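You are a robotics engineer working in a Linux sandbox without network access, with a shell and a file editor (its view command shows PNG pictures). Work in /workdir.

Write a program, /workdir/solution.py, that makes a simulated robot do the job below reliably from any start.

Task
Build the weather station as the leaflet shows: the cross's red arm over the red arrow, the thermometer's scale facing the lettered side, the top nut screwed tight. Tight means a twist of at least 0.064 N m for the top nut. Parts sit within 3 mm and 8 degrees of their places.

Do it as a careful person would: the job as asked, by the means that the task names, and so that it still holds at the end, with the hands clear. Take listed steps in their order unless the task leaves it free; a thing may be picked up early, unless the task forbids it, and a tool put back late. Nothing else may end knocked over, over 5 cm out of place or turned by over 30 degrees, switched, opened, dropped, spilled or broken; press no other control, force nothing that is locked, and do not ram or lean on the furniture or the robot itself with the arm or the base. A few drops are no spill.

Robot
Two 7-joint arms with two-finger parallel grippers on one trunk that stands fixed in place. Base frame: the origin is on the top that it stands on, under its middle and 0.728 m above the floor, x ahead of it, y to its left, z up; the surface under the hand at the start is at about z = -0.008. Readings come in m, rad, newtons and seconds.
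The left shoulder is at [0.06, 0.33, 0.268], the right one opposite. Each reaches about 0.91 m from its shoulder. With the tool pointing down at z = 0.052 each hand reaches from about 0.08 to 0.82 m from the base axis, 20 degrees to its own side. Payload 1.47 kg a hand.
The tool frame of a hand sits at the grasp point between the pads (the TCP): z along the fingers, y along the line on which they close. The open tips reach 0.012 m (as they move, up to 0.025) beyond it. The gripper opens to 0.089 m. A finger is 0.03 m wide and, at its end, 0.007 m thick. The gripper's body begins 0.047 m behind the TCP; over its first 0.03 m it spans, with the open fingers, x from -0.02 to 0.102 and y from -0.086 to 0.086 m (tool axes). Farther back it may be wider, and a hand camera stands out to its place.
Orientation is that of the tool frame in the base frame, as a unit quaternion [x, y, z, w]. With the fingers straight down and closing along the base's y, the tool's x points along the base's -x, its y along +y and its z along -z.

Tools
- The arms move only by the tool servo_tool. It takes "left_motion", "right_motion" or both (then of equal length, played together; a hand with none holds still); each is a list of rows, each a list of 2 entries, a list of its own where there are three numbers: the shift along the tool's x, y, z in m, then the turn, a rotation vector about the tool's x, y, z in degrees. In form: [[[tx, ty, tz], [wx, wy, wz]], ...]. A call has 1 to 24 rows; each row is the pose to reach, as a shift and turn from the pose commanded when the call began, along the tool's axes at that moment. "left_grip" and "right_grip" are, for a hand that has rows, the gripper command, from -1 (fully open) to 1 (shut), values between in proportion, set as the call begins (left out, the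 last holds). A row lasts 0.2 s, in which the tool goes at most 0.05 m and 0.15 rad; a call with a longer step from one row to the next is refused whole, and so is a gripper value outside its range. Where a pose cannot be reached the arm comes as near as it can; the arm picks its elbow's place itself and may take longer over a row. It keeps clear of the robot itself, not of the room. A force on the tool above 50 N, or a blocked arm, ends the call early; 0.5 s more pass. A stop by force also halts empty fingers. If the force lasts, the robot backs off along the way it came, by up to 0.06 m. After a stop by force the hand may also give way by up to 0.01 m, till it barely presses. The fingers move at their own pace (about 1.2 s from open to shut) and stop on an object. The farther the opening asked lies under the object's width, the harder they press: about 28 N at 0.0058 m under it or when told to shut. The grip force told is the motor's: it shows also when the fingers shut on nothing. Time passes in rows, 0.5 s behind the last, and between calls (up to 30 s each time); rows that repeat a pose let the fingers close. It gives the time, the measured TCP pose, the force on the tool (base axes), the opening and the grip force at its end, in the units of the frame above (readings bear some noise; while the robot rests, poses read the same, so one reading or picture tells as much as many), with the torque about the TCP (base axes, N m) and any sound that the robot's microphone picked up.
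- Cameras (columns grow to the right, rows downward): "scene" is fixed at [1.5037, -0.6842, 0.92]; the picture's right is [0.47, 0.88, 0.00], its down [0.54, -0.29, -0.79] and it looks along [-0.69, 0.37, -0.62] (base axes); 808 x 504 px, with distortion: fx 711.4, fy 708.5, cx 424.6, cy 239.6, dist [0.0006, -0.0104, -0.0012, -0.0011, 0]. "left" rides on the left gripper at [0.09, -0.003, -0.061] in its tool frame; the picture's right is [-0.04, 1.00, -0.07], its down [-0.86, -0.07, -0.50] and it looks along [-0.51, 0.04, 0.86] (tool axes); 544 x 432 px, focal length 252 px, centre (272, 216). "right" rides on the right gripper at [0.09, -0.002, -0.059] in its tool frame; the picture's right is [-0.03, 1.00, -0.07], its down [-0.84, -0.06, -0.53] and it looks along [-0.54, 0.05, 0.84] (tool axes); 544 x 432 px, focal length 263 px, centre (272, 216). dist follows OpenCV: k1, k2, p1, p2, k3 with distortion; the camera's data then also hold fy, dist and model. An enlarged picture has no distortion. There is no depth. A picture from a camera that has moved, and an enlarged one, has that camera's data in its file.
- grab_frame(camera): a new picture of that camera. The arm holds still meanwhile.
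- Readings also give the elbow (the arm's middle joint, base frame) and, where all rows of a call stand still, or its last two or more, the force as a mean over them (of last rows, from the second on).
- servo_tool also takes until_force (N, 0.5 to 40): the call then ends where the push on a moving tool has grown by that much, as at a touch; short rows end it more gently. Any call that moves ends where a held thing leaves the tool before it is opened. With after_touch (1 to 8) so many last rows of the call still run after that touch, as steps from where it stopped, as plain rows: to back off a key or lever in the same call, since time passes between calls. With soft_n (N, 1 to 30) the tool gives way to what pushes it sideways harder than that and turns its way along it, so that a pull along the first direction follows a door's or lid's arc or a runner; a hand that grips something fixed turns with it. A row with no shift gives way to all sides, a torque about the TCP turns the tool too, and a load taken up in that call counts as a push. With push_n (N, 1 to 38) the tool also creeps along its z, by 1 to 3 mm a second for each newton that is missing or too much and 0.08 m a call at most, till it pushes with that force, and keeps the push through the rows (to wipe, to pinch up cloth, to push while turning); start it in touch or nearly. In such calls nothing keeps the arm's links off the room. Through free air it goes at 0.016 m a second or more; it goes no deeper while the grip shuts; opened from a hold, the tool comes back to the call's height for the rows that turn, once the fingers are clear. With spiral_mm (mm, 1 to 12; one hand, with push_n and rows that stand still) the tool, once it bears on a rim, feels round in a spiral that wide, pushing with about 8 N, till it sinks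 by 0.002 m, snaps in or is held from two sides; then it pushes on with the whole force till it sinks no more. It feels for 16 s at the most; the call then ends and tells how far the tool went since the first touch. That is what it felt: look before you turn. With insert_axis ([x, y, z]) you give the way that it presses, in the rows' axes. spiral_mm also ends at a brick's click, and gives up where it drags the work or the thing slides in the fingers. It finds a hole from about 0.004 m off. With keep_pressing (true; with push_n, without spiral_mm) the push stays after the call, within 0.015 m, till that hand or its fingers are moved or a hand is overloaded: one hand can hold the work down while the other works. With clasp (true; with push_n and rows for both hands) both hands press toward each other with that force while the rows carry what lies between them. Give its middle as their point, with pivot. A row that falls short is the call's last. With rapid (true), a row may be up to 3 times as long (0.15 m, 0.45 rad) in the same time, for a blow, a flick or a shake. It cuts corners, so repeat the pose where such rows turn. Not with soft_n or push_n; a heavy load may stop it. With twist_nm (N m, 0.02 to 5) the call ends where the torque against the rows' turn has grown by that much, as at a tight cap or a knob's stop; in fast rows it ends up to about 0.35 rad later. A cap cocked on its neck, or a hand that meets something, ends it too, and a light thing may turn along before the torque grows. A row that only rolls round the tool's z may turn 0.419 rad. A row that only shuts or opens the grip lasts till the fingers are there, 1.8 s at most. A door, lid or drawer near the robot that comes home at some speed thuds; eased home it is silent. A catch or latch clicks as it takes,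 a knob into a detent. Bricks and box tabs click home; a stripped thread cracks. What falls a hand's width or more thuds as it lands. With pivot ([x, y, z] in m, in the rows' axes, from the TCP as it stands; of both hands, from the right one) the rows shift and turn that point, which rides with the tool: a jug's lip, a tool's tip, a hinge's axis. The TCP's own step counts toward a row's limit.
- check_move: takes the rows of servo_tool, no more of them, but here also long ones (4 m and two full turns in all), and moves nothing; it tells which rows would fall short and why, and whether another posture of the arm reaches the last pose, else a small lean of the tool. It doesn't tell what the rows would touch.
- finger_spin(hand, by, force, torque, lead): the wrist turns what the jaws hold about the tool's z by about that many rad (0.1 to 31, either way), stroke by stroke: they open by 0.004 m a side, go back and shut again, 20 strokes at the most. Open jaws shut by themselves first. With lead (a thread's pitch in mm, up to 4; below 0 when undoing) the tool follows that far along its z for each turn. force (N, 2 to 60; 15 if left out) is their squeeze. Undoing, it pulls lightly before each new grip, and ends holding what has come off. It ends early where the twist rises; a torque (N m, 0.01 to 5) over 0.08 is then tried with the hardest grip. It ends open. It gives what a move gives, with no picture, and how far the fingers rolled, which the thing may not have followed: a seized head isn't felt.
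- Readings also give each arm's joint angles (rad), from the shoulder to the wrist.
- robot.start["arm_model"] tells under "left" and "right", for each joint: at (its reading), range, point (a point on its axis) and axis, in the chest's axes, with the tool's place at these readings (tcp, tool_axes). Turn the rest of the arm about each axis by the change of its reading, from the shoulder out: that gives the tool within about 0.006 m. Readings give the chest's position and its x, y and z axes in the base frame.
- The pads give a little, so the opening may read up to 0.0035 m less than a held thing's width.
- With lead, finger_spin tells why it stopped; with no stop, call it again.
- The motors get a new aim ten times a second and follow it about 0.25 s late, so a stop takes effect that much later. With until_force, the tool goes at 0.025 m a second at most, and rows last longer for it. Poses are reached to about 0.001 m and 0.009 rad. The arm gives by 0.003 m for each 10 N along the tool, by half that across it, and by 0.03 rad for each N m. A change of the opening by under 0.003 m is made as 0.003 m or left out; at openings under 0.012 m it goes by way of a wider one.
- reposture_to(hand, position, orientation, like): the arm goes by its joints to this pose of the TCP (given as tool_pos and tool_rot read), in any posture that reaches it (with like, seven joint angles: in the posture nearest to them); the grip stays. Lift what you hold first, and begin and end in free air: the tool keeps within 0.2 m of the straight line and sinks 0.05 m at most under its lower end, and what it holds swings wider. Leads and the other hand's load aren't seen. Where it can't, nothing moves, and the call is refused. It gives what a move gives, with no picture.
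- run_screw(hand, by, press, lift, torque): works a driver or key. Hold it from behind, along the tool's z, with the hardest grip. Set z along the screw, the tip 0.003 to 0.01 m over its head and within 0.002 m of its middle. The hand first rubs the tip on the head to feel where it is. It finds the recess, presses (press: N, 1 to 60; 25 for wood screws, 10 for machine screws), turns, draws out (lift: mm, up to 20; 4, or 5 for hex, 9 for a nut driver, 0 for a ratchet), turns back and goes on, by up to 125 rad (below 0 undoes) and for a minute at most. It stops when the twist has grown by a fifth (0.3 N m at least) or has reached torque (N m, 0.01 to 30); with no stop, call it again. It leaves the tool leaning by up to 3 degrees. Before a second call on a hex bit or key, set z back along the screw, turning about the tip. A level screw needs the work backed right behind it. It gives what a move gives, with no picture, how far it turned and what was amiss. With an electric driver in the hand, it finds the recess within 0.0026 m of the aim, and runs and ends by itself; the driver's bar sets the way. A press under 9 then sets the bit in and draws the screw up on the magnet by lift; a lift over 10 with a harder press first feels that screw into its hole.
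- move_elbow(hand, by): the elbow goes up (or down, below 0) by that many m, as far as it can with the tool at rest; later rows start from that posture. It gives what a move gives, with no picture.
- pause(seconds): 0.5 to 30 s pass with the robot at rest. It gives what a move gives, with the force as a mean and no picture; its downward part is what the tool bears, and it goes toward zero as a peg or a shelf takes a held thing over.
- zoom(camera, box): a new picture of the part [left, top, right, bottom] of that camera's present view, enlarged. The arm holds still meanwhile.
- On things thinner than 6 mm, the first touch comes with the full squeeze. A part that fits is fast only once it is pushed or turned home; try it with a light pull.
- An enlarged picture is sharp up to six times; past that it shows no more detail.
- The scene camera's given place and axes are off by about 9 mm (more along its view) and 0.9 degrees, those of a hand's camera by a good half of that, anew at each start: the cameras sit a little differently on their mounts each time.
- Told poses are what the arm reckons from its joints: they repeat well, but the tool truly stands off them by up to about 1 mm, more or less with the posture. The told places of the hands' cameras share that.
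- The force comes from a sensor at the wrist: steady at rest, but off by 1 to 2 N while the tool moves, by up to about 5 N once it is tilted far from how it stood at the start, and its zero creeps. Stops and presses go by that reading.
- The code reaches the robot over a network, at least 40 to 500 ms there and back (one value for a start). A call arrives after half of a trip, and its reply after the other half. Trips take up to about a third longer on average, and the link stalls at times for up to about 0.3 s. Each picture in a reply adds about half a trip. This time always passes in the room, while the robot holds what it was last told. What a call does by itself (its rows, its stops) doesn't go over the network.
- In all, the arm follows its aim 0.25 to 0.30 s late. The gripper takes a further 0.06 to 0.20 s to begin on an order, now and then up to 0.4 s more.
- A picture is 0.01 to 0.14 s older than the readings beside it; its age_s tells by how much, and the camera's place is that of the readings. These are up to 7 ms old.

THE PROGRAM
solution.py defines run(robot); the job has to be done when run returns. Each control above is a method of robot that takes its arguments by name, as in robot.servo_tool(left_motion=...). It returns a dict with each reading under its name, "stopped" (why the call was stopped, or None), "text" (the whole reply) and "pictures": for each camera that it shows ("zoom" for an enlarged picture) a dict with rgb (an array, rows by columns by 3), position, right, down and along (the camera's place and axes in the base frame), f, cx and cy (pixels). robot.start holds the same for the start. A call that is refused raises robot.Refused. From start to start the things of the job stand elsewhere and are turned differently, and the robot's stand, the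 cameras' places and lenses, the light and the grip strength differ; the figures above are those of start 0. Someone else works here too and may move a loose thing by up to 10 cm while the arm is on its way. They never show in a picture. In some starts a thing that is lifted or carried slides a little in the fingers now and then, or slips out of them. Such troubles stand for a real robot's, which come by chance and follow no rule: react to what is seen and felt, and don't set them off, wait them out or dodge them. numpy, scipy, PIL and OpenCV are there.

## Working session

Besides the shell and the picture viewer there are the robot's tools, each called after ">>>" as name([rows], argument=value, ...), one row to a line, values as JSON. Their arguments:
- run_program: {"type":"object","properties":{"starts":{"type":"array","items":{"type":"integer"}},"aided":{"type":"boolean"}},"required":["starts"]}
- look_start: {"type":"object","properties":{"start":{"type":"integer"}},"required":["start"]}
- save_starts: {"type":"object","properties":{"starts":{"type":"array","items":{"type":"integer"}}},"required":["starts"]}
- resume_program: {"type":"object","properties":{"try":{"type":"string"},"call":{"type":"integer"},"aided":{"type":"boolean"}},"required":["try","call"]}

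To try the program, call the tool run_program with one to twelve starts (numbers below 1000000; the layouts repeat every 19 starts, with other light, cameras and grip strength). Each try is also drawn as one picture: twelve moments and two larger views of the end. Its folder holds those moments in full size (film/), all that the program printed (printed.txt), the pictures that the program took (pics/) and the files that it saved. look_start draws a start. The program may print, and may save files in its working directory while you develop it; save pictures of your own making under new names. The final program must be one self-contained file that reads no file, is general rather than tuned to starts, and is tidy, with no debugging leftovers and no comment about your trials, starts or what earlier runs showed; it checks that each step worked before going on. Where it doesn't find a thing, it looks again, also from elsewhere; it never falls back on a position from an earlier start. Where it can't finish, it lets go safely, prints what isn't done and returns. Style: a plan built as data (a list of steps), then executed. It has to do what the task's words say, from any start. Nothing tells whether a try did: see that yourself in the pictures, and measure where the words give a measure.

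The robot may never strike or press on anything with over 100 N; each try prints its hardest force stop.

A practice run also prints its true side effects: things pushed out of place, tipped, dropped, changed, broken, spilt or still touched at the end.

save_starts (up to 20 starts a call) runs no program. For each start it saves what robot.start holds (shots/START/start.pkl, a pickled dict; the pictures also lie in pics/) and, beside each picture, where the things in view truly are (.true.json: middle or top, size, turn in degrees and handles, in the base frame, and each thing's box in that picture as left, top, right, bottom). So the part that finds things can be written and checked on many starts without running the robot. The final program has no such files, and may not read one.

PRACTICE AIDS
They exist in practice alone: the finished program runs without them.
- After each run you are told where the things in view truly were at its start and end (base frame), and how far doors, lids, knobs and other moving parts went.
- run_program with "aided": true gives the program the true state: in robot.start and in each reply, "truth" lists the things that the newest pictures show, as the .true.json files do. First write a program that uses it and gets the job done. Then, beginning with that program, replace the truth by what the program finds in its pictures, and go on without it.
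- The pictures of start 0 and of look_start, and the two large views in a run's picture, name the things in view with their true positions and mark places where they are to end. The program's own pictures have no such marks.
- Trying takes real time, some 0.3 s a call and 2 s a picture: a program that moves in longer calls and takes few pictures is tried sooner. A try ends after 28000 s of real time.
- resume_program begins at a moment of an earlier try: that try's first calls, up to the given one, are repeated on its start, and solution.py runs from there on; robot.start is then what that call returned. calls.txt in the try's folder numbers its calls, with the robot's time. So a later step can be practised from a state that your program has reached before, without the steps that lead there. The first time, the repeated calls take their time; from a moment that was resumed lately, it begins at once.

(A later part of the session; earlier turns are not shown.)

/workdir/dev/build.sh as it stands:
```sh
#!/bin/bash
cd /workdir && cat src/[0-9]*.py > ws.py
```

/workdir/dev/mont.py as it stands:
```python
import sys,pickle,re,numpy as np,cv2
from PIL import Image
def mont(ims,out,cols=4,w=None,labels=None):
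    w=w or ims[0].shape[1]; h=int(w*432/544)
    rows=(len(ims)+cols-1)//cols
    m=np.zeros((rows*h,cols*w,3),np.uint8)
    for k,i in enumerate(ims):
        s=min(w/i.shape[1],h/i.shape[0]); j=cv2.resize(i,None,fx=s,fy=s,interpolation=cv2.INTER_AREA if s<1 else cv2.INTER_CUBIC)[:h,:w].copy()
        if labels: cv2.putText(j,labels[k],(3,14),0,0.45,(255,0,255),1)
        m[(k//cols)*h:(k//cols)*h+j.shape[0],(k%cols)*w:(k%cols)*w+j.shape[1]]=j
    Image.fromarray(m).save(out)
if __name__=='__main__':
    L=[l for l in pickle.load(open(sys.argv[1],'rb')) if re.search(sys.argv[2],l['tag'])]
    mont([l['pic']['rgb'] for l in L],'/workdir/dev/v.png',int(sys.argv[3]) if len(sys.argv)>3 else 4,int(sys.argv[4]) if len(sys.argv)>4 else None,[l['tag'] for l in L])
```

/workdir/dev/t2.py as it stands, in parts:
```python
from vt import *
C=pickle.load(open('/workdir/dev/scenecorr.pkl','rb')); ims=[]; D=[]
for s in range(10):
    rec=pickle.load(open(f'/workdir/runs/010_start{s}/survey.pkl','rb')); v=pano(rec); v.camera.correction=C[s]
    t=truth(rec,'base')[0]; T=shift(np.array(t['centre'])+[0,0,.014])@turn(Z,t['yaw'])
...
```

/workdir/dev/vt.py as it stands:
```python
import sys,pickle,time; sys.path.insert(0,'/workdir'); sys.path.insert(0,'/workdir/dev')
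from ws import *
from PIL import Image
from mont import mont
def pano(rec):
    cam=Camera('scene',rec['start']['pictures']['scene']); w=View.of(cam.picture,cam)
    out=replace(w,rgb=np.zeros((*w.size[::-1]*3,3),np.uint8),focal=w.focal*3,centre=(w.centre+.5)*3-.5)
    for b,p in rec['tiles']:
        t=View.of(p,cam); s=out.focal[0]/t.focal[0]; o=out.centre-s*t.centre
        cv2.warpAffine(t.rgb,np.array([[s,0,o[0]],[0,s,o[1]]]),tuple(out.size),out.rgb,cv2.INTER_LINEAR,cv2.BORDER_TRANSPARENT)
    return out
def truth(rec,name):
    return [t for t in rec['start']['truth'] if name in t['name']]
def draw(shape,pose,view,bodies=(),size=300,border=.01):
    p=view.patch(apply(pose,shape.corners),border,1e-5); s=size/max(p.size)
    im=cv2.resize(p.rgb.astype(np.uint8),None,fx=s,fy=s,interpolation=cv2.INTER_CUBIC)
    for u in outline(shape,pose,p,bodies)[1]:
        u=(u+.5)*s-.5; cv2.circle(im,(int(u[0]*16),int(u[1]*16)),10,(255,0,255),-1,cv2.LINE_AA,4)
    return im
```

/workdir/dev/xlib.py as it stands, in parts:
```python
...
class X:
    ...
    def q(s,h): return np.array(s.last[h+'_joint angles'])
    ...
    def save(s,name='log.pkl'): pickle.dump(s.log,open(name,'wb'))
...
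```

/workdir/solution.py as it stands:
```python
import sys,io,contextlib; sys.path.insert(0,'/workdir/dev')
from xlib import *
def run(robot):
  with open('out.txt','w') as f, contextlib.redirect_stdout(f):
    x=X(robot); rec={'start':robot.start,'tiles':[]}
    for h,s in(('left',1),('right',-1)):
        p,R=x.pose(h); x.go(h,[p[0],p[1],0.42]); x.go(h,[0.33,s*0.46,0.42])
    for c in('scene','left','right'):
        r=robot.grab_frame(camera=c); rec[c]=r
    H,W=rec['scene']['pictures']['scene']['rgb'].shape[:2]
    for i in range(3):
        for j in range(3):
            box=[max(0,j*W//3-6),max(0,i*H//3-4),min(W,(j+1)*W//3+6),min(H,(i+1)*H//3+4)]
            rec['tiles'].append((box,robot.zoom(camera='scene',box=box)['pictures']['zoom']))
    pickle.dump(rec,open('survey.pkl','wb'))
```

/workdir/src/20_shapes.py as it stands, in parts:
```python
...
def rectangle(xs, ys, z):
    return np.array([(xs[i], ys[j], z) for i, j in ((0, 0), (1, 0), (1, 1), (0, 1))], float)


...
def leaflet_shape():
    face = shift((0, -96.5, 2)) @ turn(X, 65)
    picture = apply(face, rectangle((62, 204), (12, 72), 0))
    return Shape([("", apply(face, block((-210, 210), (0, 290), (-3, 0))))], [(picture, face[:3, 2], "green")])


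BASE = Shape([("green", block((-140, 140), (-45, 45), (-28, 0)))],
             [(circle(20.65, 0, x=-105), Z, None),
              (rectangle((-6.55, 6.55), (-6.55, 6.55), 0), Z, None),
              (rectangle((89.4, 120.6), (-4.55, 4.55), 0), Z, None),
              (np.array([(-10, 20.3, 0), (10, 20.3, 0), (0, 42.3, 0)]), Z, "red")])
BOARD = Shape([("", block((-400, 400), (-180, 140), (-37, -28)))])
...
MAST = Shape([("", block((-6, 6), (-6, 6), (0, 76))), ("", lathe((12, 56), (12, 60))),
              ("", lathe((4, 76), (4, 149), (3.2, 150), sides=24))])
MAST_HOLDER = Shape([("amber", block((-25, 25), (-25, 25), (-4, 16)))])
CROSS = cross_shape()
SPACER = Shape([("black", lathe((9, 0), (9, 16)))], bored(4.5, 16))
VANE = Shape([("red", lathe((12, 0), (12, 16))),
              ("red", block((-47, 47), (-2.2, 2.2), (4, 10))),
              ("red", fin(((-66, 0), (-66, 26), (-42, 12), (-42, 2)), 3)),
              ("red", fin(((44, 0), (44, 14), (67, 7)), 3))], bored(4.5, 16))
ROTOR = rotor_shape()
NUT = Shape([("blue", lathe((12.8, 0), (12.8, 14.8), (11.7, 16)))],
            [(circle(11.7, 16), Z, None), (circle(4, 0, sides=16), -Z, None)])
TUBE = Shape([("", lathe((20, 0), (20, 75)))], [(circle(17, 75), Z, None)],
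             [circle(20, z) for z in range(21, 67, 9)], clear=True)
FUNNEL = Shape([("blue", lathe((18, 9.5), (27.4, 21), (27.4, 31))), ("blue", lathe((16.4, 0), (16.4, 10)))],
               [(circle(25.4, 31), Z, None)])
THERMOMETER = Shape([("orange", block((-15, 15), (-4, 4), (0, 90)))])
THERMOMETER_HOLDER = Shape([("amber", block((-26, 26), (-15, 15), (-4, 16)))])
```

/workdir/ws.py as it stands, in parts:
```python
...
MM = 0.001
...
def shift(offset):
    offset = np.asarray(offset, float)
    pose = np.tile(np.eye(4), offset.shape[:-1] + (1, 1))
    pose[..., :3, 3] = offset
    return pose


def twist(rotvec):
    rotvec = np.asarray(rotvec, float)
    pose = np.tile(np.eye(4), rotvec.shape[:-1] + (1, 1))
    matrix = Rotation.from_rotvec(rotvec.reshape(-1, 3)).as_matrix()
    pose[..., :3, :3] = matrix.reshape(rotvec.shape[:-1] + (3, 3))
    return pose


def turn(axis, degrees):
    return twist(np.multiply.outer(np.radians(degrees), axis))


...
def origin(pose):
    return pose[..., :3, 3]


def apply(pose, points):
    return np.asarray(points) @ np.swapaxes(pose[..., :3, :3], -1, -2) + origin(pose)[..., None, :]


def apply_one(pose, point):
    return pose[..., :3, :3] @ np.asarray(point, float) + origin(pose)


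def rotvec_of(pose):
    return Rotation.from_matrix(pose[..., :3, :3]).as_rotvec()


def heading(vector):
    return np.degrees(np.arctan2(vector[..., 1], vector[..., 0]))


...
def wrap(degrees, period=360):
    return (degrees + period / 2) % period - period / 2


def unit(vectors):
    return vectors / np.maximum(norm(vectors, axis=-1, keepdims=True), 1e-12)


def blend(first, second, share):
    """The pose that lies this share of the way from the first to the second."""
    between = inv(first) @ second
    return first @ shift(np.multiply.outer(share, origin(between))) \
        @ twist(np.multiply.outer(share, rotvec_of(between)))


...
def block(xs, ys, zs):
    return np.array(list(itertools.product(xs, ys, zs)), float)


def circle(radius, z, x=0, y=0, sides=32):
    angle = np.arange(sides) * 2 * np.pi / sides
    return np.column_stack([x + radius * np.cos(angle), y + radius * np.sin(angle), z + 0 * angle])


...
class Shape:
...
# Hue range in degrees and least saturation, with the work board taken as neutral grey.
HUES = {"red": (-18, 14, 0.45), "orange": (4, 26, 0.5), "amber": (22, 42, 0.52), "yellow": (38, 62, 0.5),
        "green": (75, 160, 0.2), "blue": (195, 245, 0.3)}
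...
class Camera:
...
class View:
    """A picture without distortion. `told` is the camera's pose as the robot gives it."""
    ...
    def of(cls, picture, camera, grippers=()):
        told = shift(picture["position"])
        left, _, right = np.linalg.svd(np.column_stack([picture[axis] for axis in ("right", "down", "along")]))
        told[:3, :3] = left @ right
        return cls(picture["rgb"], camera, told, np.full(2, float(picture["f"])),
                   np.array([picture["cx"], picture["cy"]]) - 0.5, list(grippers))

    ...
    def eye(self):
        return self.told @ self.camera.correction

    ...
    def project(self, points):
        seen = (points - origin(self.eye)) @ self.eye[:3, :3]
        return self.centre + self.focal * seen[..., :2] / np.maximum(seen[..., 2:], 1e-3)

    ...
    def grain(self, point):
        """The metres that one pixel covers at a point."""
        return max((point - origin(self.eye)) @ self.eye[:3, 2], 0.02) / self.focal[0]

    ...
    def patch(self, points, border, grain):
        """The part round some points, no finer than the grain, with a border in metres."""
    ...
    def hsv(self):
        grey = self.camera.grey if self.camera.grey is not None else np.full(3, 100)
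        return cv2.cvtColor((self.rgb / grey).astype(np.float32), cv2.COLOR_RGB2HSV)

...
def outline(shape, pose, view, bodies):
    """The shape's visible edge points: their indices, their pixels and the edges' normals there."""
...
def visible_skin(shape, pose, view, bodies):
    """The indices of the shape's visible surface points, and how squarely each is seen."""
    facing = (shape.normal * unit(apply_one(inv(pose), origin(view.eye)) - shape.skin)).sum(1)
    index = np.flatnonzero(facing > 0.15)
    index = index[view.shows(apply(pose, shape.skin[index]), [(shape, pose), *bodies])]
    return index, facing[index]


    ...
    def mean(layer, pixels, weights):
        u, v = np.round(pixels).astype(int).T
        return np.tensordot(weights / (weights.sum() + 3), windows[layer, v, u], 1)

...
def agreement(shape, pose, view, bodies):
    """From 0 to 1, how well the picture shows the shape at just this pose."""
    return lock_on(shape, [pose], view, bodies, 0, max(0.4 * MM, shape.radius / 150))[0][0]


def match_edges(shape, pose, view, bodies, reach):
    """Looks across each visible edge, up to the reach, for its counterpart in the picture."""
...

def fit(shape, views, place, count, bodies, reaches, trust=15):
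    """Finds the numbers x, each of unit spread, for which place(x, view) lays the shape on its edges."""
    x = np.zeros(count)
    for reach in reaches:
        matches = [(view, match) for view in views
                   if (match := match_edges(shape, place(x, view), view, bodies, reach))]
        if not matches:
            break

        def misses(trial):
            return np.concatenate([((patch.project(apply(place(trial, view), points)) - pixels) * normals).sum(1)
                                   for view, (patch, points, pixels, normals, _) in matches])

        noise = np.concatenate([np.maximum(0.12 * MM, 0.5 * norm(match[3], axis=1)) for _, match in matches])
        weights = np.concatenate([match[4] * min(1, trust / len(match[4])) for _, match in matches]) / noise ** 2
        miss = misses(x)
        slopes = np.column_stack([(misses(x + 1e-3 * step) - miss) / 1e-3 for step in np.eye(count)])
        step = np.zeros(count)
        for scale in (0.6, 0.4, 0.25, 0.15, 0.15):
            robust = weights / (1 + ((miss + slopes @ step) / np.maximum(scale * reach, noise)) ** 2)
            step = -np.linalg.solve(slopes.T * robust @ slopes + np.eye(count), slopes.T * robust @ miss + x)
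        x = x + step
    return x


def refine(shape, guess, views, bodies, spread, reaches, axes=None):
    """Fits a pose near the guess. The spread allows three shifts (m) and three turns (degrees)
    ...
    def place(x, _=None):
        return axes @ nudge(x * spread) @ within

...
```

View /workdir/dev/v.png

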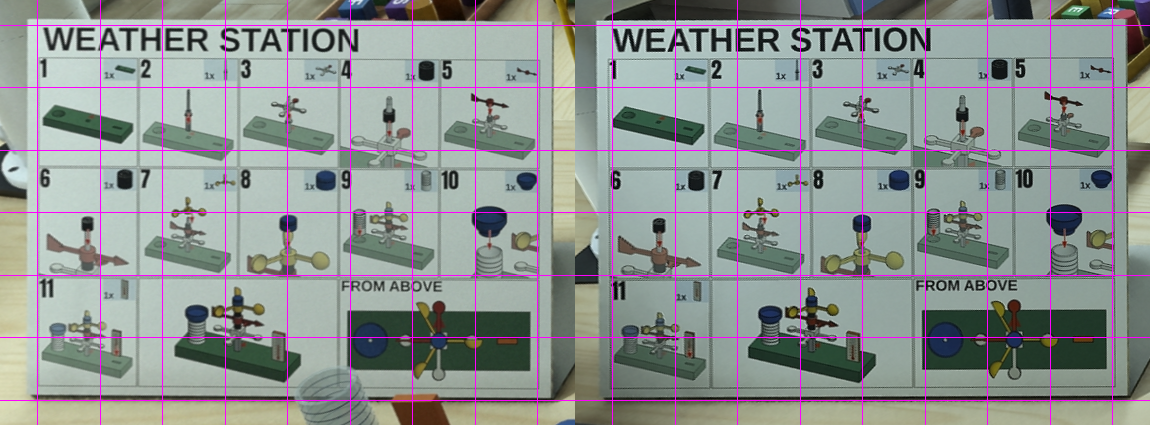

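```bash
cd /workdir && python3 - <<'E'
p='src/20_shapes.py'; s=open(p).read()
s=s.replace('face = shift((0, -96.5, 2)) @ turn(X, 65)','face = shift((0, -96, 3)) @ turn(X, 60)').replace("(0, 290), (-3, 0)","(0, 303), (-3, 0)").replace("rectangle((62, 204), (12, 72), 0)","rectangle((47, 194), (24, 71), 0)")
open(p,'w').write(s)
E
dev/build.sh; cat >> dev/vt.py <<'E'
SH={'mast':MAST,'direction cross':CROSS,'spacer':SPACER,'wind vane':VANE,'wind cup rotor':ROTOR,'rain tube':TUBE,'rain funnel':FUNNEL,'thermometer':THERMOMETER,'top nut':NUT}
def tpose(t):
    c=np.array(t['centre']); R=turn(Z,t['yaw']); c[2]=t['foot_top_z'][0]
    if 'rotor' in t['name']: c-=.013*R[:3,0]
    return shift(c)@R
def grey_of(v,T):
    i,_=visible_skin(BOARD,T,v,[(BASE,T)]); i=i[BOARD.normal[i,2]>.9]
    u=np.round(v.project(apply(T,BOARD.skin[i]))).astype(int); return np.median(v.rgb[u[:,1],u[:,0]],0)
E
cat > dev/t3.py <<'E'
from vt import *
C=pickle.load(open('/workdir/dev/scenecorr.pkl','rb')); ims=[]; S={}
for s in range(10):
    rec=pickle.load(open(f'/workdir/runs/010_start{s}/survey.pkl','rb')); v=pano(rec); v.camera.correction=C[s]
    t=truth(rec,'base')[0]; T=shift(np.array(t['centre'])+[0,0,.014])@turn(Z,t['yaw'])
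    v.camera.grey=grey_of(v,T); ag=[]
    for t in rec['start']['truth']:
        if t['name'] not in SH: continue
        sh=SH[t['name']]; P=tpose(t)
        if sh is MAST: sh=MAST+MAST_HOLDER
        if sh is THERMOMETER: sh=THERMOMETER+THERMOMETER_HOLDER
        Q=refine(sh,P,[v],[(BASE,T)],[.003,.003,.0003,.1,.1,3],[.004,.002,.001])
        ag.append(f"{t['name'][-5:]} {agreement(sh,Q,v,[(BASE,T)]):.2f} {norm(origin(Q)-origin(P))*1e3:.1f}")
        p=v.patch(apply(Q,sh.corners),.01,1e-4); i,_=visible_skin(sh,Q,p,[]); u=np.round(p.project(apply(Q,sh.skin[i]))).astype(int)
        for c in set(sh.colour[i]):
            h=p.hsv[u[:,1],u[:,0]][sh.colour[i]==c]; h[:,0]=wrap(h[:,0]-120)+120
            S.setdefault((t['name'][-6:],c),[]).append(np.percentile(h,[25,50,75],axis=0))
        if s in(0,4): ims.append(draw(sh,Q,v))
    print(s,v.camera.grey,' | '.join(ag))
for k,a in S.items():
    a=np.array(a); print(k,'H',a[:,0,0].min().round(),a[:,2,0].max().round(),'S',a[:,0,1].min().round(2),np.median(a[:,1,1]).round(2),a[:,2,1].max().round(2),'V',a[:,0,2].min().round(2),np.median(a[:,1,2]).round(2),a[:,2,2].max().round(2))
mont(ims,'/workdir/dev/v.png',5,310)
E
cd dev && python3 t3.py
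```

```text
0 [ 93. 106. 112.] mast 0.77 2.0 | cross 0.70 2.9 | pacer 0.84 0.9 |  vane 0.80 1.5 | pacer 0.84 1.1 | rotor 0.87 2.0 |  tube 0.59 0.8 | unnel 0.84 1.0 | meter 0.72 1.7 | p nut 0.87 1.0
1 [103.5 110.5 100. ] mast 0.84 2.4 | cross 0.79 3.0 | pacer 0.94 2.2 |  vane 0.86 3.2 | pacer 0.92 1.0 | rotor 0.90 1.4 |  tube 0.62 1.9 | unnel 0.91 1.7 | meter 0.79 3.4 | p nut 0.94 0.6
2 [96. 98. 90.] mast 0.81 1.4 | cross 0.78 1.0 | pacer 0.94 0.4 |  vane 0.86 1.7 | pacer 0.93 2.6 | rotor 0.88 2.0 |  tube 0.67 0.7 | unnel 0.83 1.4 | meter 0.69 3.3 | p nut 0.93 3.3
3 [ 86. 103. 110.] mast 0.82 1.3 | cross 0.63 3.1 | pacer 0.91 1.8 |  vane 0.83 1.3 | pacer 0.89 1.1 | rotor 0.89 2.3 |  tube 0.67 0.1 | unnel 0.81 1.7 | meter 0.60 1.6 | p nut 0.82 1.3
4 [103.  95.  93.] mast 0.87 0.3 | cross 0.74 0.4 | pacer 0.95 1.1 |  vane 0.93 2.2 | pacer 0.92 1.7 | rotor 0.90 2.8 |  tube 0.65 2.4 | unnel 0.90 0.7 | meter 0.81 3.2 | p nut 0.94 2.2
5 [82. 85. 83.] mast 0.89 0.9 | cross 0.77 2.0 | pacer 0.92 0.6 |  vane 0.90 0.9 | pacer 0.95 0.2 | rotor 0.87 1.3 |  tube 0.65 2.4 | unnel 0.79 1.1 | meter 0.82 3.7 | p nut 0.94 0.5
6 [91.  92.5 84. ] mast 0.87 0.7 | cross 0.76 0.7 | pacer 0.95 1.9 |  vane 0.89 1.9 | pacer 0.95 3.0 | rotor 0.82 2.0 |  tube 0.60 3.0 | unnel 0.81 2.5 | meter 0.80 2.5 | p nut 0.95 3.6
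7 [100.  106.5 106.5] mast 0.68 1.6 | cross 0.72 1.3 | pacer 0.69 1.0 |  vane 0.87 0.3 | pacer 0.92 0.6 | rotor 0.52 0.7 |  tube 0.59 0.7 | unnel 0.89 0.4 | meter 0.67 1.3 | p nut 0.84 1.1
8 [120.  129.  126.5] mast 0.67 2.4 | cross 0.72 3.3 | pacer 0.75 1.0 |  vane 0.86 2.3 | pacer 0.94 2.8 | rotor 0.42 0.6 |  tube 0.69 1.3 | unnel 0.78 1.1 | meter 0.66 1.4 | p nut 0.90 2.9
9 [119.5 119.  121. ] mast 0.75 2.6 | cross 0.71 3.1 | pacer 0.93 2.4 |  vane 0.76 3.7 | pacer 0.84 3.3 | rotor 0.68 2.2 |  tube 0.68 0.4 | unnel 0.90 1.8 | meter 0.78 3.2 | p nut 0.65 1.3
('mast', np.str_('')) H 19.0 52.0 S 0.04 0.21 0.63 V 0.57 0.89 1.51
('mast', np.str_('amber')) H 22.0 39.0 S 0.49 0.6 0.8 V 0.45 0.83 1.88
(' cross', np.str_('red')) H -8.0 19.0 S 0.12 0.67 0.91 V 0.29 1.42 1.95
(' cross', np.str_('white')) H -42.0 120.0 S 0.01 0.08 0.19 V 0.63 1.5 2.4
('spacer', np.str_('black')) H -32.0 211.0 S 0.03 0.1 0.53 V 0.06 0.2 1.23
('d vane', np.str_('red')) H -5.0 20.0 S 0.54 0.66 0.84 V 0.5 0.93 2.4
(' rotor', np.str_('yellow')) H 31.0 49.0 S 0.46 0.8 0.99 V 0.43 1.18 2.36
('n tube', np.str_('')) H 26.0 209.0 S 0.02 0.08 0.21 V 0.8 1.23 1.53
('funnel', np.str_('blue')) H 213.0 225.0 S 0.28 0.6 0.75 V 0.26 0.66 1.1
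('ometer', np.str_('amber')) H 22.0 38.0 S 0.51 0.63 0.76 V 0.36 1.2 1.85
('ometer', np.str_('orange')) H 11.0 27.0 S 0.67 0.83 0.97 V 0.72 0.93 1.42
('op nut', np.str_('blue')) H 39.0 227.0 S 0.16 0.59 0.72 V 0.31 0.97 1.55
```

View /workdir/dev/v.png

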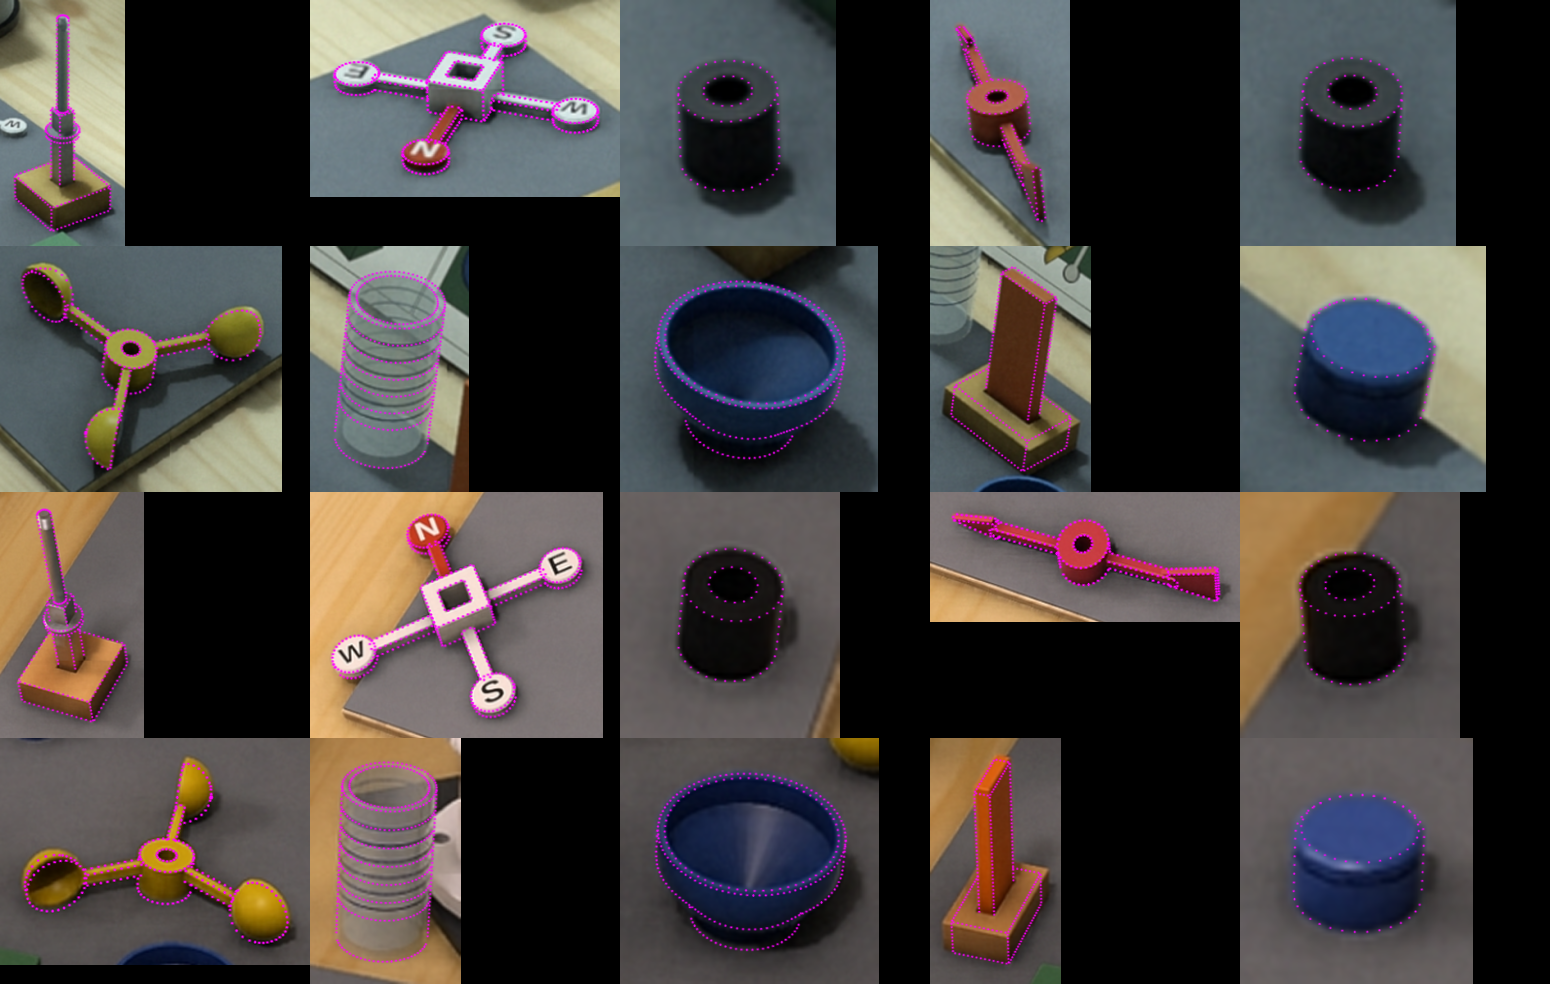

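```bash
cd /workdir
python3 - <<'E'
p='src/30_vision.py'; s=open(p).read()
s=s.replace('''{"red": (-18, 14, 0.45), "orange": (4, 26, 0.5), "amber": (22, 42, 0.52), "yellow": (38, 62, 0.5),''','''{"red": (-18, 20, 0.45), "orange": (3, 29, 0.55), "amber": (19, 43, 0.5), "yellow": (30, 60, 0.52),''')
s=s.replace('''def fit(shape, views, place, count, bodies, reaches, trust=15):
    """Finds the numbers x, each of unit spread, for which place(x, view) lays the shape on its edges."""
    x = np.zeros(count)
    for reach in reaches:
        matches = [(view, match) for view in views
                   if (match := match_edges(shape, place(x, view), view, bodies, reach))]
''','''def fit(shape, views, place, count, bodies, reaches, trust=15, poses=None):
    """Finds the numbers x, each of unit spread, for which place(x, view) lays the shape on its edges.
    A view weighs as much as `trust` edge points. The poses tell where each view shows the shape."""
    x = np.zeros(count)
    poses = poses or [place(x, view) for view in views]
    for reach in reaches:
        matches = [(view, match) for view, pose in zip(views, poses)
                   if (match := match_edges(shape, pose, view, bodies, reach))]
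''').replace("for scale in (0.6, 0.4, 0.25, 0.15, 0.15):","for scale in (3, 0.6, 0.4, 0.25, 0.15, 0.15):").replace('''        x = x + step
''','''        x = x + step
        poses = [place(x, view) for view in views]
''')
open(p,'w').write(s)
E
cat > src/40_arm.py <<'E'
# ---------------------------------------------------------------------------
# The arms: gripper geometry, kinematics and moves.
# ---------------------------------------------------------------------------

FULL_OPENING = 0.0888
DOWNWARD = turn(X, 180)


class Trouble(Exception):
    """Something did not work out; the step can be tried again."""


def tip_reach(opening):
    """How far the finger tips stand beyond the TCP."""
    return np.sqrt(0.055 ** 2 - (opening / 2 - 0.009) ** 2) - 0.030


def gripper_boxes(opening):
    """The gripper's half with y >= 0, as boxes of (x, y, z) ranges in the tool frame."""
    half, tip = opening / 2 / MM, tip_reach(opening) / MM
    return MM * np.array([
        [(-16, 16), (half, half + 7), (tip - 42, tip)],
        [(-8, 8), (half + 7, half + 12), (tip - 42, tip - 8)],
        [(-15, 15), (half, half + 20), (tip - 55, tip - 42)],
        [(-15, 15), (min(half, 20), min(half + 48, 86)), (-80, tip - 55)],
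        [(-20, 28), (0, 50), (-80, -47)],
        [(-37, 37), (0, 50), (-160, -80)],
        [(-56, -30), (0, 16), (-120, -80)],
        [(28, 110), (0, 14), (-100, -63)]])


@lru_cache(maxsize=None)
def gripper_shape(opening):
    """The gripper as far as it can stand in a camera's way."""
    return Shape([("", block(*box / MM) * (1, side, 1)) for box in gripper_boxes(opening)[:6] for side in (-1, 1)])


def gripper_gaps(tools, opening, balls):
    """For each tool pose, the least distance from the gripper to the balls (x, y, z, radius)."""
    boxes = gripper_boxes(opening)
    middles, halves = boxes.mean(2), np.ptp(boxes, axis=2) / 2
    gaps = np.full(len(tools), 0.05)
    for i, tool in enumerate(tools):
        points = (balls[:, :3] - origin(tool)) @ tool[:3, :3]
        points[:, 1] = abs(points[:, 1])
        near = (abs(points - (0.027, 0, -0.068)) - balls[:, 3:] < (0.133, 0.136, 0.143)).all(1)
        if near.any():
            outside = abs(points[near, None] - middles) - halves
            distance = norm(np.maximum(outside, 0), axis=2) + np.minimum(outside.max(2), 0)
            gaps[i] = min(gaps[i], (distance.min(1) - balls[near, 3]).min())
    return gaps


def as_balls(points, radius=0.0):
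    return np.column_stack([points, np.full(len(points), radius)])


class Link:
    """The robot's controls, with its newest readings."""

    def __init__(self, robot):
        self.robot, self.readings = robot, dict(robot.start)

    def call(self, control, **arguments):
        try:
            reply = getattr(self.robot, control)(**arguments)
        except self.robot.Refused as refusal:
            raise Trouble(f"{control} was refused: {refusal}") from refusal
        self.readings.update(reply)
        return reply


class Arm:
    def __init__(self, link, side):
        self.link, self.side = link, side
        start = link.readings
        model, chest = start["arm_model"][side], shift(start["chest position"])
        chest[:3, :3] = np.transpose(start["chest axes"])
        self.at, self.limits = np.array(model["at"]), np.array(model["range"])
        self.pivots, self.axes = apply(chest, model["point"]), unit(np.array(model["axis"]) @ chest[:3, :3].T)
        self.model_tool = chest @ shift(model["tcp"])
        self.model_tool[:3, :3] = chest[:3, :3] @ np.transpose(model["tool_axes"])
        self.shoulder = self.pivots[0]
        self.camera = Camera(side, start["pictures"][side])
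        self.mount = inv(self.tool) @ View.of(self.camera.picture, self.camera).told
        self.calibrated = False
        self.load, self.held, self.grasp = None, None, None

    @property
    def tool(self):
        pose = shift(self.link.readings[f"{self.side}_tool_pos"])
        pose[:3, :3] = Rotation.from_quat(self.link.readings[f"{self.side}_tool_rot"]).as_matrix()
        return pose

    @property
    def opening(self):
        return self.link.readings[f"{self.side}_grip_width"]

    @property
    def joints(self):
        return np.array(self.link.readings[f"{self.side}_joint angles"])

    def chain(self, joints):
        """For a stack of joint angles: the tool poses, and each joint's pivot and axis."""
        pose = np.eye(4)
        pivots, axes = [], []
        for pivot, axis, angle in zip(self.pivots, self.axes, (joints - self.at).T):
            pose = pose @ shift(pivot) @ twist(np.multiply.outer(angle, axis)) @ shift(-pivot)
            pivots.append(apply_one(pose, pivot))
            axes.append(pose[:, :3, :3] @ axis)
        return pose @ self.model_tool, np.stack(pivots, 1), np.stack(axes, 1)

    def postures(self, tools):
        """Elbow-up joint angles for a stack of tool poses, and which of them the arm holds with ease."""
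        polar = self.to_polar(tools)
        joints = np.tile([0, 0.2, 0, 1.6, 0, 1.2, 0], (len(tools), 1))
        joints[:, 0] = np.radians(polar[:, 0]) * np.sign(self.axes[0, 2])
        joints[:, 6] = np.radians(polar[:, 3]) * -np.sign(self.axes[6] @ self.model_tool[:3, 2])
        free = [0, 1, 3, 4, 5, 6]
        for _ in range(12):
            reached, pivots, axes = self.chain(joints)
            error = np.hstack([origin(tools) - origin(reached), 0.3 * rotvec_of(tools @ inv(reached))])
            slopes = np.concatenate([np.cross(axes, origin(reached)[:, None] - pivots), 0.3 * axes], 2)[:, free]
            step = np.linalg.solve(slopes @ slopes.transpose(0, 2, 1) + 1e-4 * np.eye(6), slopes @ error[..., None])[..., 0]
            joints[:, free] += step / np.maximum(1, abs(step).max(1, keepdims=True) / 0.5)
        easy = (norm(error, axis=1) < 0.002) & (norm(pivots[:, 5] - self.shoulder, axis=1) < 0.632)
        easy &= (joints[:, 5] > 0.25) & ((joints > self.limits[:, 0] + 0.2) & (joints < self.limits[:, 1] - 0.2)).all(1)
        return joints, easy

    def link_balls(self, joints):
        """Balls (x, y, z, radius) that fill the upper arm, the forearm and the wrist."""
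        tools, pivots, axes = self.chain(joints)
        forearm = unit(pivots[:, 5] - pivots[:, 3])
        knots = [pivots[:, 1], pivots[:, 2], pivots[:, 3], pivots[:, 3] + 0.14 * forearm, pivots[:, 5],
                 apply_one(tools, (0, 0, -0.247)), apply_one(tools, (0, 0, -0.16))]
        balls = [np.column_stack([a + share * (b - a), np.full(len(a), radius)])
                 for a, b, count, radius in zip(knots, knots[1:], (5, 1, 3, 4, 2, 3), (0.055, 0.06, 0.06, 0.05, 0.05, 0.042))
                 for share in np.arange(1, count + 1) / count]
        return np.stack(balls, 1)

    def to_polar(self, tools):
        """Tool poses as bearing and distance from the shoulder, height, roll and two leans (degrees, m)."""
        offset = origin(tools) - self.shoulder
        bearing = heading(offset)
        local = turn(Z, -bearing) @ tools
        axis = np.cross(-Z, local[..., :3, 2])
        tilt = unit(axis) * np.arccos(np.clip(-local[..., 2:3, 2], -1, 1))
        roll = heading((twist(-tilt) @ local)[..., :3, 0])
        return np.stack([bearing, norm(offset[..., :2], axis=-1), origin(tools)[..., 2], roll,
                         *np.moveaxis(np.degrees(tilt[..., :2]), -1, 0)], -1)

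    def from_polar(self, polar):
        bearing, distance, height, roll, *tilt = np.moveaxis(np.asarray(polar, float), -1, 0)
        level = 0 * height
        return (shift(self.shoulder * (1, 1, 0)) @ turn(Z, bearing) @ shift(np.stack([distance, level, height], -1))
                @ twist(np.radians(np.stack([*tilt, level], -1))) @ turn(Z, roll) @ DOWNWARD)

    def servo(self, poses, opening=None, **options):
        """Takes the tool through the poses, one for each row. Gives the reason for a stop, or None."""
        steps = inv(self.tool) @ np.asarray(poses)
        rows = [[origin(step).tolist(), np.degrees(rotvec_of(step)).tolist()] for step in steps]
        options[f"{self.side}_motion"] = rows
        if opening is not None:
            options[f"{self.side}_grip"] = float(np.clip(1 - 2 * opening / FULL_OPENING, -1, 1))
        return self.link.call("servo_tool", **options)["stopped"]

    def follow(self, poses):
        """Moves through free air, and comes to rest at the last pose."""
        for part in np.array_split(poses, -(-len(poses) // 20)):
            stopped = self.servo([*part, part[-1], part[-1]])
            if stopped or norm(origin(self.tool) - origin(part[-1])) > 8 * MM:
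                raise Trouble(f"the {self.side} arm did not get through: {stopped}")

    def line(self, goal, stride):
        """Poses from the tool's own straight to the goal, a stride apart at most."""
        between = inv(self.tool) @ goal
        count = int(max(norm(origin(between)) / stride, norm(rotvec_of(between)) / 0.1)) + 1
        return blend(self.tool, goal, np.arange(1, count + 1) / count)

    def glide(self, goal, stride=0.02):
        self.follow(self.line(goal, stride))

    def feel(self, goal, force):
        """Goes straight for the goal until something pushes back. Tells whether it was stopped."""
        poses = self.line(goal, 5 * MM)
        return any(self.servo(part, until_force=force) for part in np.array_split(poses, -(-len(poses) // 24)))

    def set_opening(self, opening):
        self.servo([self.tool], opening)


E
dev/build.sh; cat > dev/t4.py <<'E'
from vt import *
C=pickle.load(open('/workdir/dev/scenecorr.pkl','rb')); ims=[]
class R: pass
for s in (4,2,0,5):
    rec=pickle.load(open(f'/workdir/runs/010_start{s}/survey.pkl','rb')); v=pano(rec); v.camera.correction=C[s]
    r=R(); r.start=rec['start']; link=Link(r); arms=[Arm(link,h) for h in('left','right')]
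    link.readings.update(rec['scene']); im=v.rgb.copy()
    link.readings.update({k:x for k,x in rec['start'].items() if k!='pictures'})
    cam=v.camera; p=cam.picture; im=cv2.resize(p['rgb'],None,fx=3,fy=3,interpolation=cv2.INTER_CUBIC)
    for a in arms:
        T,_,_=a.chain(a.joints[None]); q,e=a.postures(a.tool[None]); print(np.round((origin(T[0])-origin(a.tool))*1e3,1),a.joints,q.round(2),e,a.to_polar(a.tool).round(2),abs(a.from_polar(a.to_polar(a.tool))-a.tool).max().round(6))
        B=np.vstack([a.link_balls(a.joints[None])[0],[[*a.shoulder[:2],z,.055] for z in(0,.1,.2,.268)],[[0,0,z,.03] for z in(0,.1,.2,.3,.4)]])
        for b in B: cv2.circle(im,tuple(v.project(b[:3]).astype(int)),int(b[3]/v.grain(b[:3])),(255,0,255),2)
        g=gripper_shape(a.opening)
        for u in outline(g,a.tool,v,[])[1]: cv2.circle(im,tuple(u.astype(int)),2,(0,255,0),-1)
    ims.append(cv2.resize(im[:1100,:1800] if s!=0 else im[:1100,300:2100],None,fx=.45,fy=.45,interpolation=cv2.INTER_AREA))
Image.fromarray(np.vstack([np.hstack(ims[:2]),np.hstack(ims[2:])])).save('/workdir/dev/v.png')
a=arms[0]
for z in(.03,.15,.3,.42):
  for t in(0,-20,-35,20):
    r=np.arange(.1,.95,.005); P=np.zeros((len(r),6)); P[:,1]=r;P[:,2]=z;P[:,5]=t; t0=time.time(); q,e=a.postures(a.from_polar(P)); print((z,t),r[e].min().round(3),r[e].max().round(3),e.sum()==np.ptp(np.flatnonzero(e))+1,end='; ')
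  print(time.time()-t0)
E
cd dev && python3 t4.py
```

```text
[ 0.4 -0.1  0.4] [ 1.002 -0.314 -0.522  2.112 -0.161  1.307 -2.601] [[ 0.4  -0.27  0.    2.12  0.    1.3  -2.74]] [ True] [-2.2980e+01  4.0000e-01  3.0000e-01 -1.5713e+02 -4.0000e-02  1.1000e-01] 0.0
[0.3 0.5 0.4] [ 1.157 -0.346 -0.665  2.169 -0.222  1.255 -2.552] [[ 0.4  -0.26  0.    2.18  0.    1.23 -2.75]] [ True] [ 22.7    0.4    0.28 157.3    0.    -0.  ] 0.0
[-0.1  0.3  0.3] [ 1.278 -0.387 -0.759  2.155 -0.274  1.285 -2.506] [[ 0.4  -0.27  0.    2.16  0.    1.24 -2.75]] [ True] [ -22.7     0.4     0.28 -157.41    0.     -0.  ] 0.0
[ 0.  -0.5  0.1] [ 1.045 -0.705 -0.414  2.218 -0.264  1.585 -2.423] [[ 0.41 -0.62  0.    2.23  0.    1.53 -2.73]] [ True] [ 23.48   0.29   0.36 156.52   0.    -0.  ] 0.0
[-0.4 -0.4 -0.2] [ 0.747 -0.209 -0.065  2.087 -0.014  1.264 -2.454] [[ 0.67 -0.21  0.    2.09  0.    1.26 -2.47]] [ True] [ -38.66    0.42    0.29 -141.34    0.     -0.  ] 0.0
[ 0.1  0.8 -0. ] [ 1.098 -0.679 -0.614  2.173 -0.372  1.553 -2.539] [[ 0.2  -0.51  0.    2.19  0.    1.46 -2.94]] [False] [ 11.64   0.33   0.34 168.25   0.    -0.  ] 0.0
[-0.1  0.9 -0.1] [ 1.524 -0.744 -1.114  2.201 -0.667  1.375 -2.447] [[ 0.13 -0.25  0.    2.25  0.    1.14 -3.01]] [False] [-7.4200e+00  4.0000e-01  2.5000e-01 -1.7247e+02 -1.0000e-01 -1.3000e-01] 0.0
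[-0.4  0.1 -0. ] [ 1.004 -0.396 -0.353  2.187 -0.138  1.333 -2.436] [[ 0.58 -0.37  0.    2.19 -0.    1.32 -2.57]] [ True] [ 3.3210e+01  3.7000e-01  3.0000e-01  1.4702e+02 -3.0000e-02  1.6000e-01] 0.0
(0.03, 0) 0.27 0.705 True; (0.03, -20) 0.63 0.785 True; (0.03, -35) 0.8 0.83 True; (0.03, 20) 0.18 0.615 True; 0.013577699661254883
(0.15, 0) 0.225 0.69 True; (0.15, -20) 0.33 0.78 True; (0.15, -35) 0.73 0.83 True; (0.15, 20) 0.125 0.6 True; 0.013837814331054688
(0.3, 0) 0.1 0.64 True; (0.3, -20) 0.1 0.74 True; (0.3, -35) 0.24 0.805 True; (0.3, 20) 0.1 0.545 True; 0.013465642929077148
(0.42, 0) 0.1 0.565 True; (0.42, -20) 0.1 0.675 True; (0.42, -35) 0.1 0.75 True; (0.42, 20) 0.1 0.465 True; 0.013576745986938477
```

View /workdir/dev/v.png

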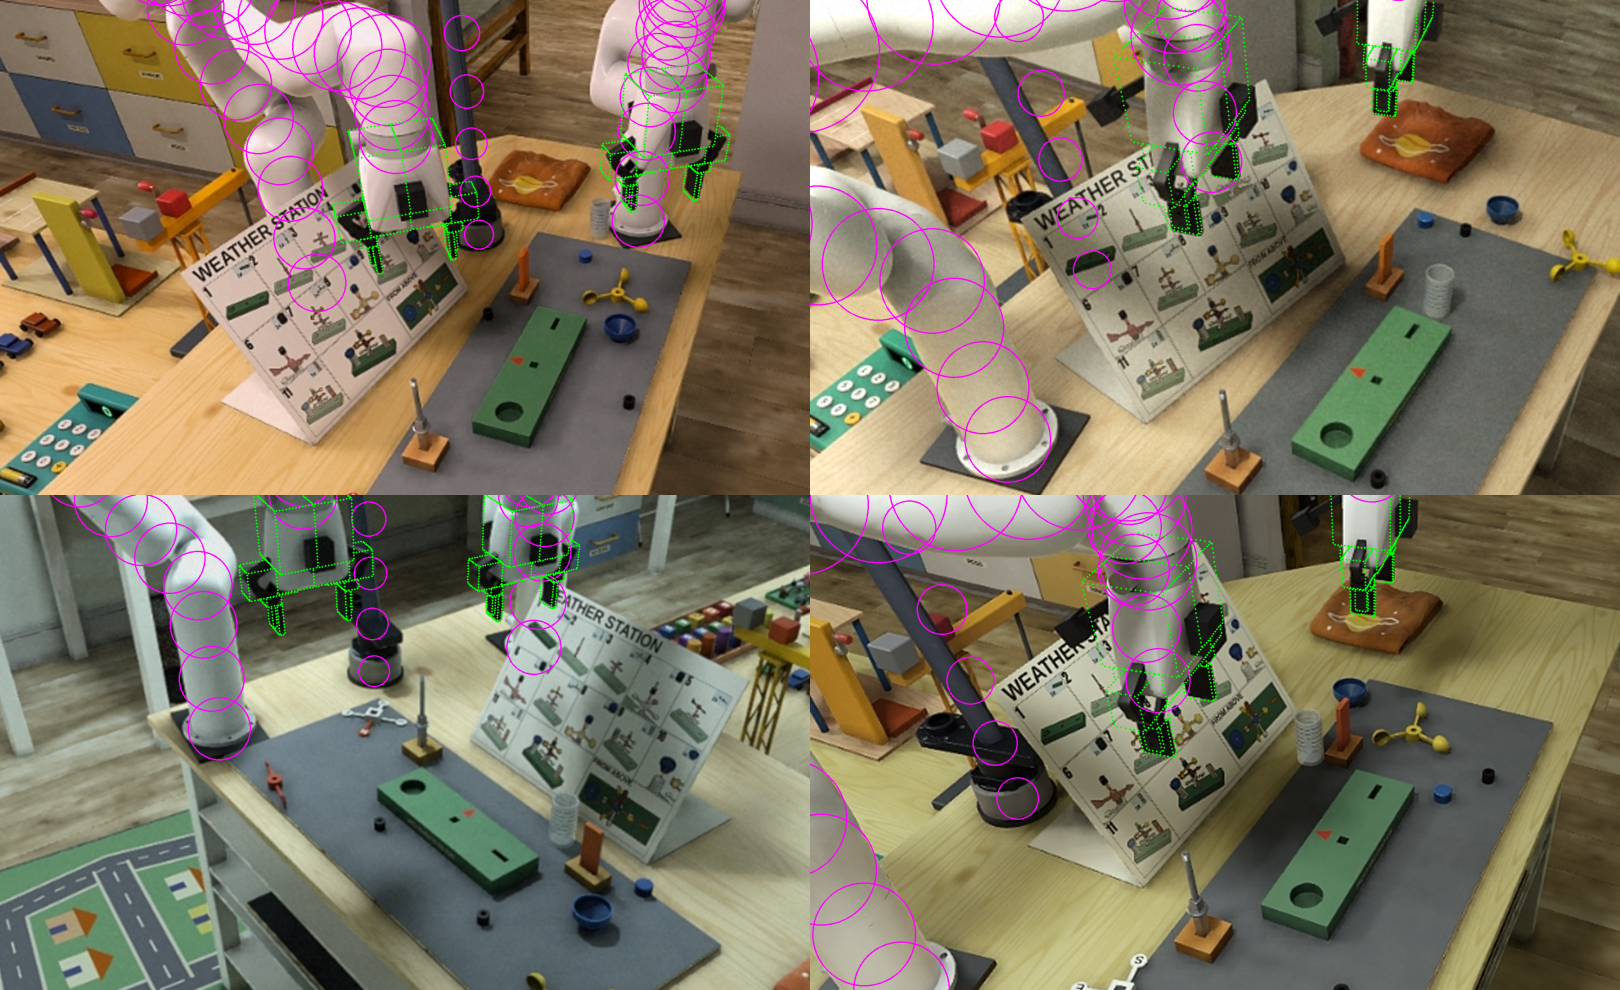

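```bash
cd /workdir && python3 - <<'E'
import pickle,sys; sys.path.insert(0,'dev')
from mont import mont
L=[l for r in('006','007','008') for l in pickle.load(open(f'runs/{r}_start16/log.pkl','rb'))]
print([l['tag'] for l in L if 'therm' in l['tag']])
S=[l for l in L if 'therm' in l['tag']][:5]+[l for l in L if l['tag'] in('mast_hover','cross_hover','spacer_hover','nut_hover','tube_hover','funnel_hover','thermometer_hover')][:7]
mont([l['pic']['rgb'] for l in S],'dev/v.png',4,380,[l['tag'] for l in S])
E
```

```text
['thermometer_180_0', 'thermometer_90_20', 'thermometer_pre', 'thermometer_at', 'thermometer_held', 'thermometer_hover', 'thermometer_hoverfull', 'thermometer_in', 'thermometer_done']
```

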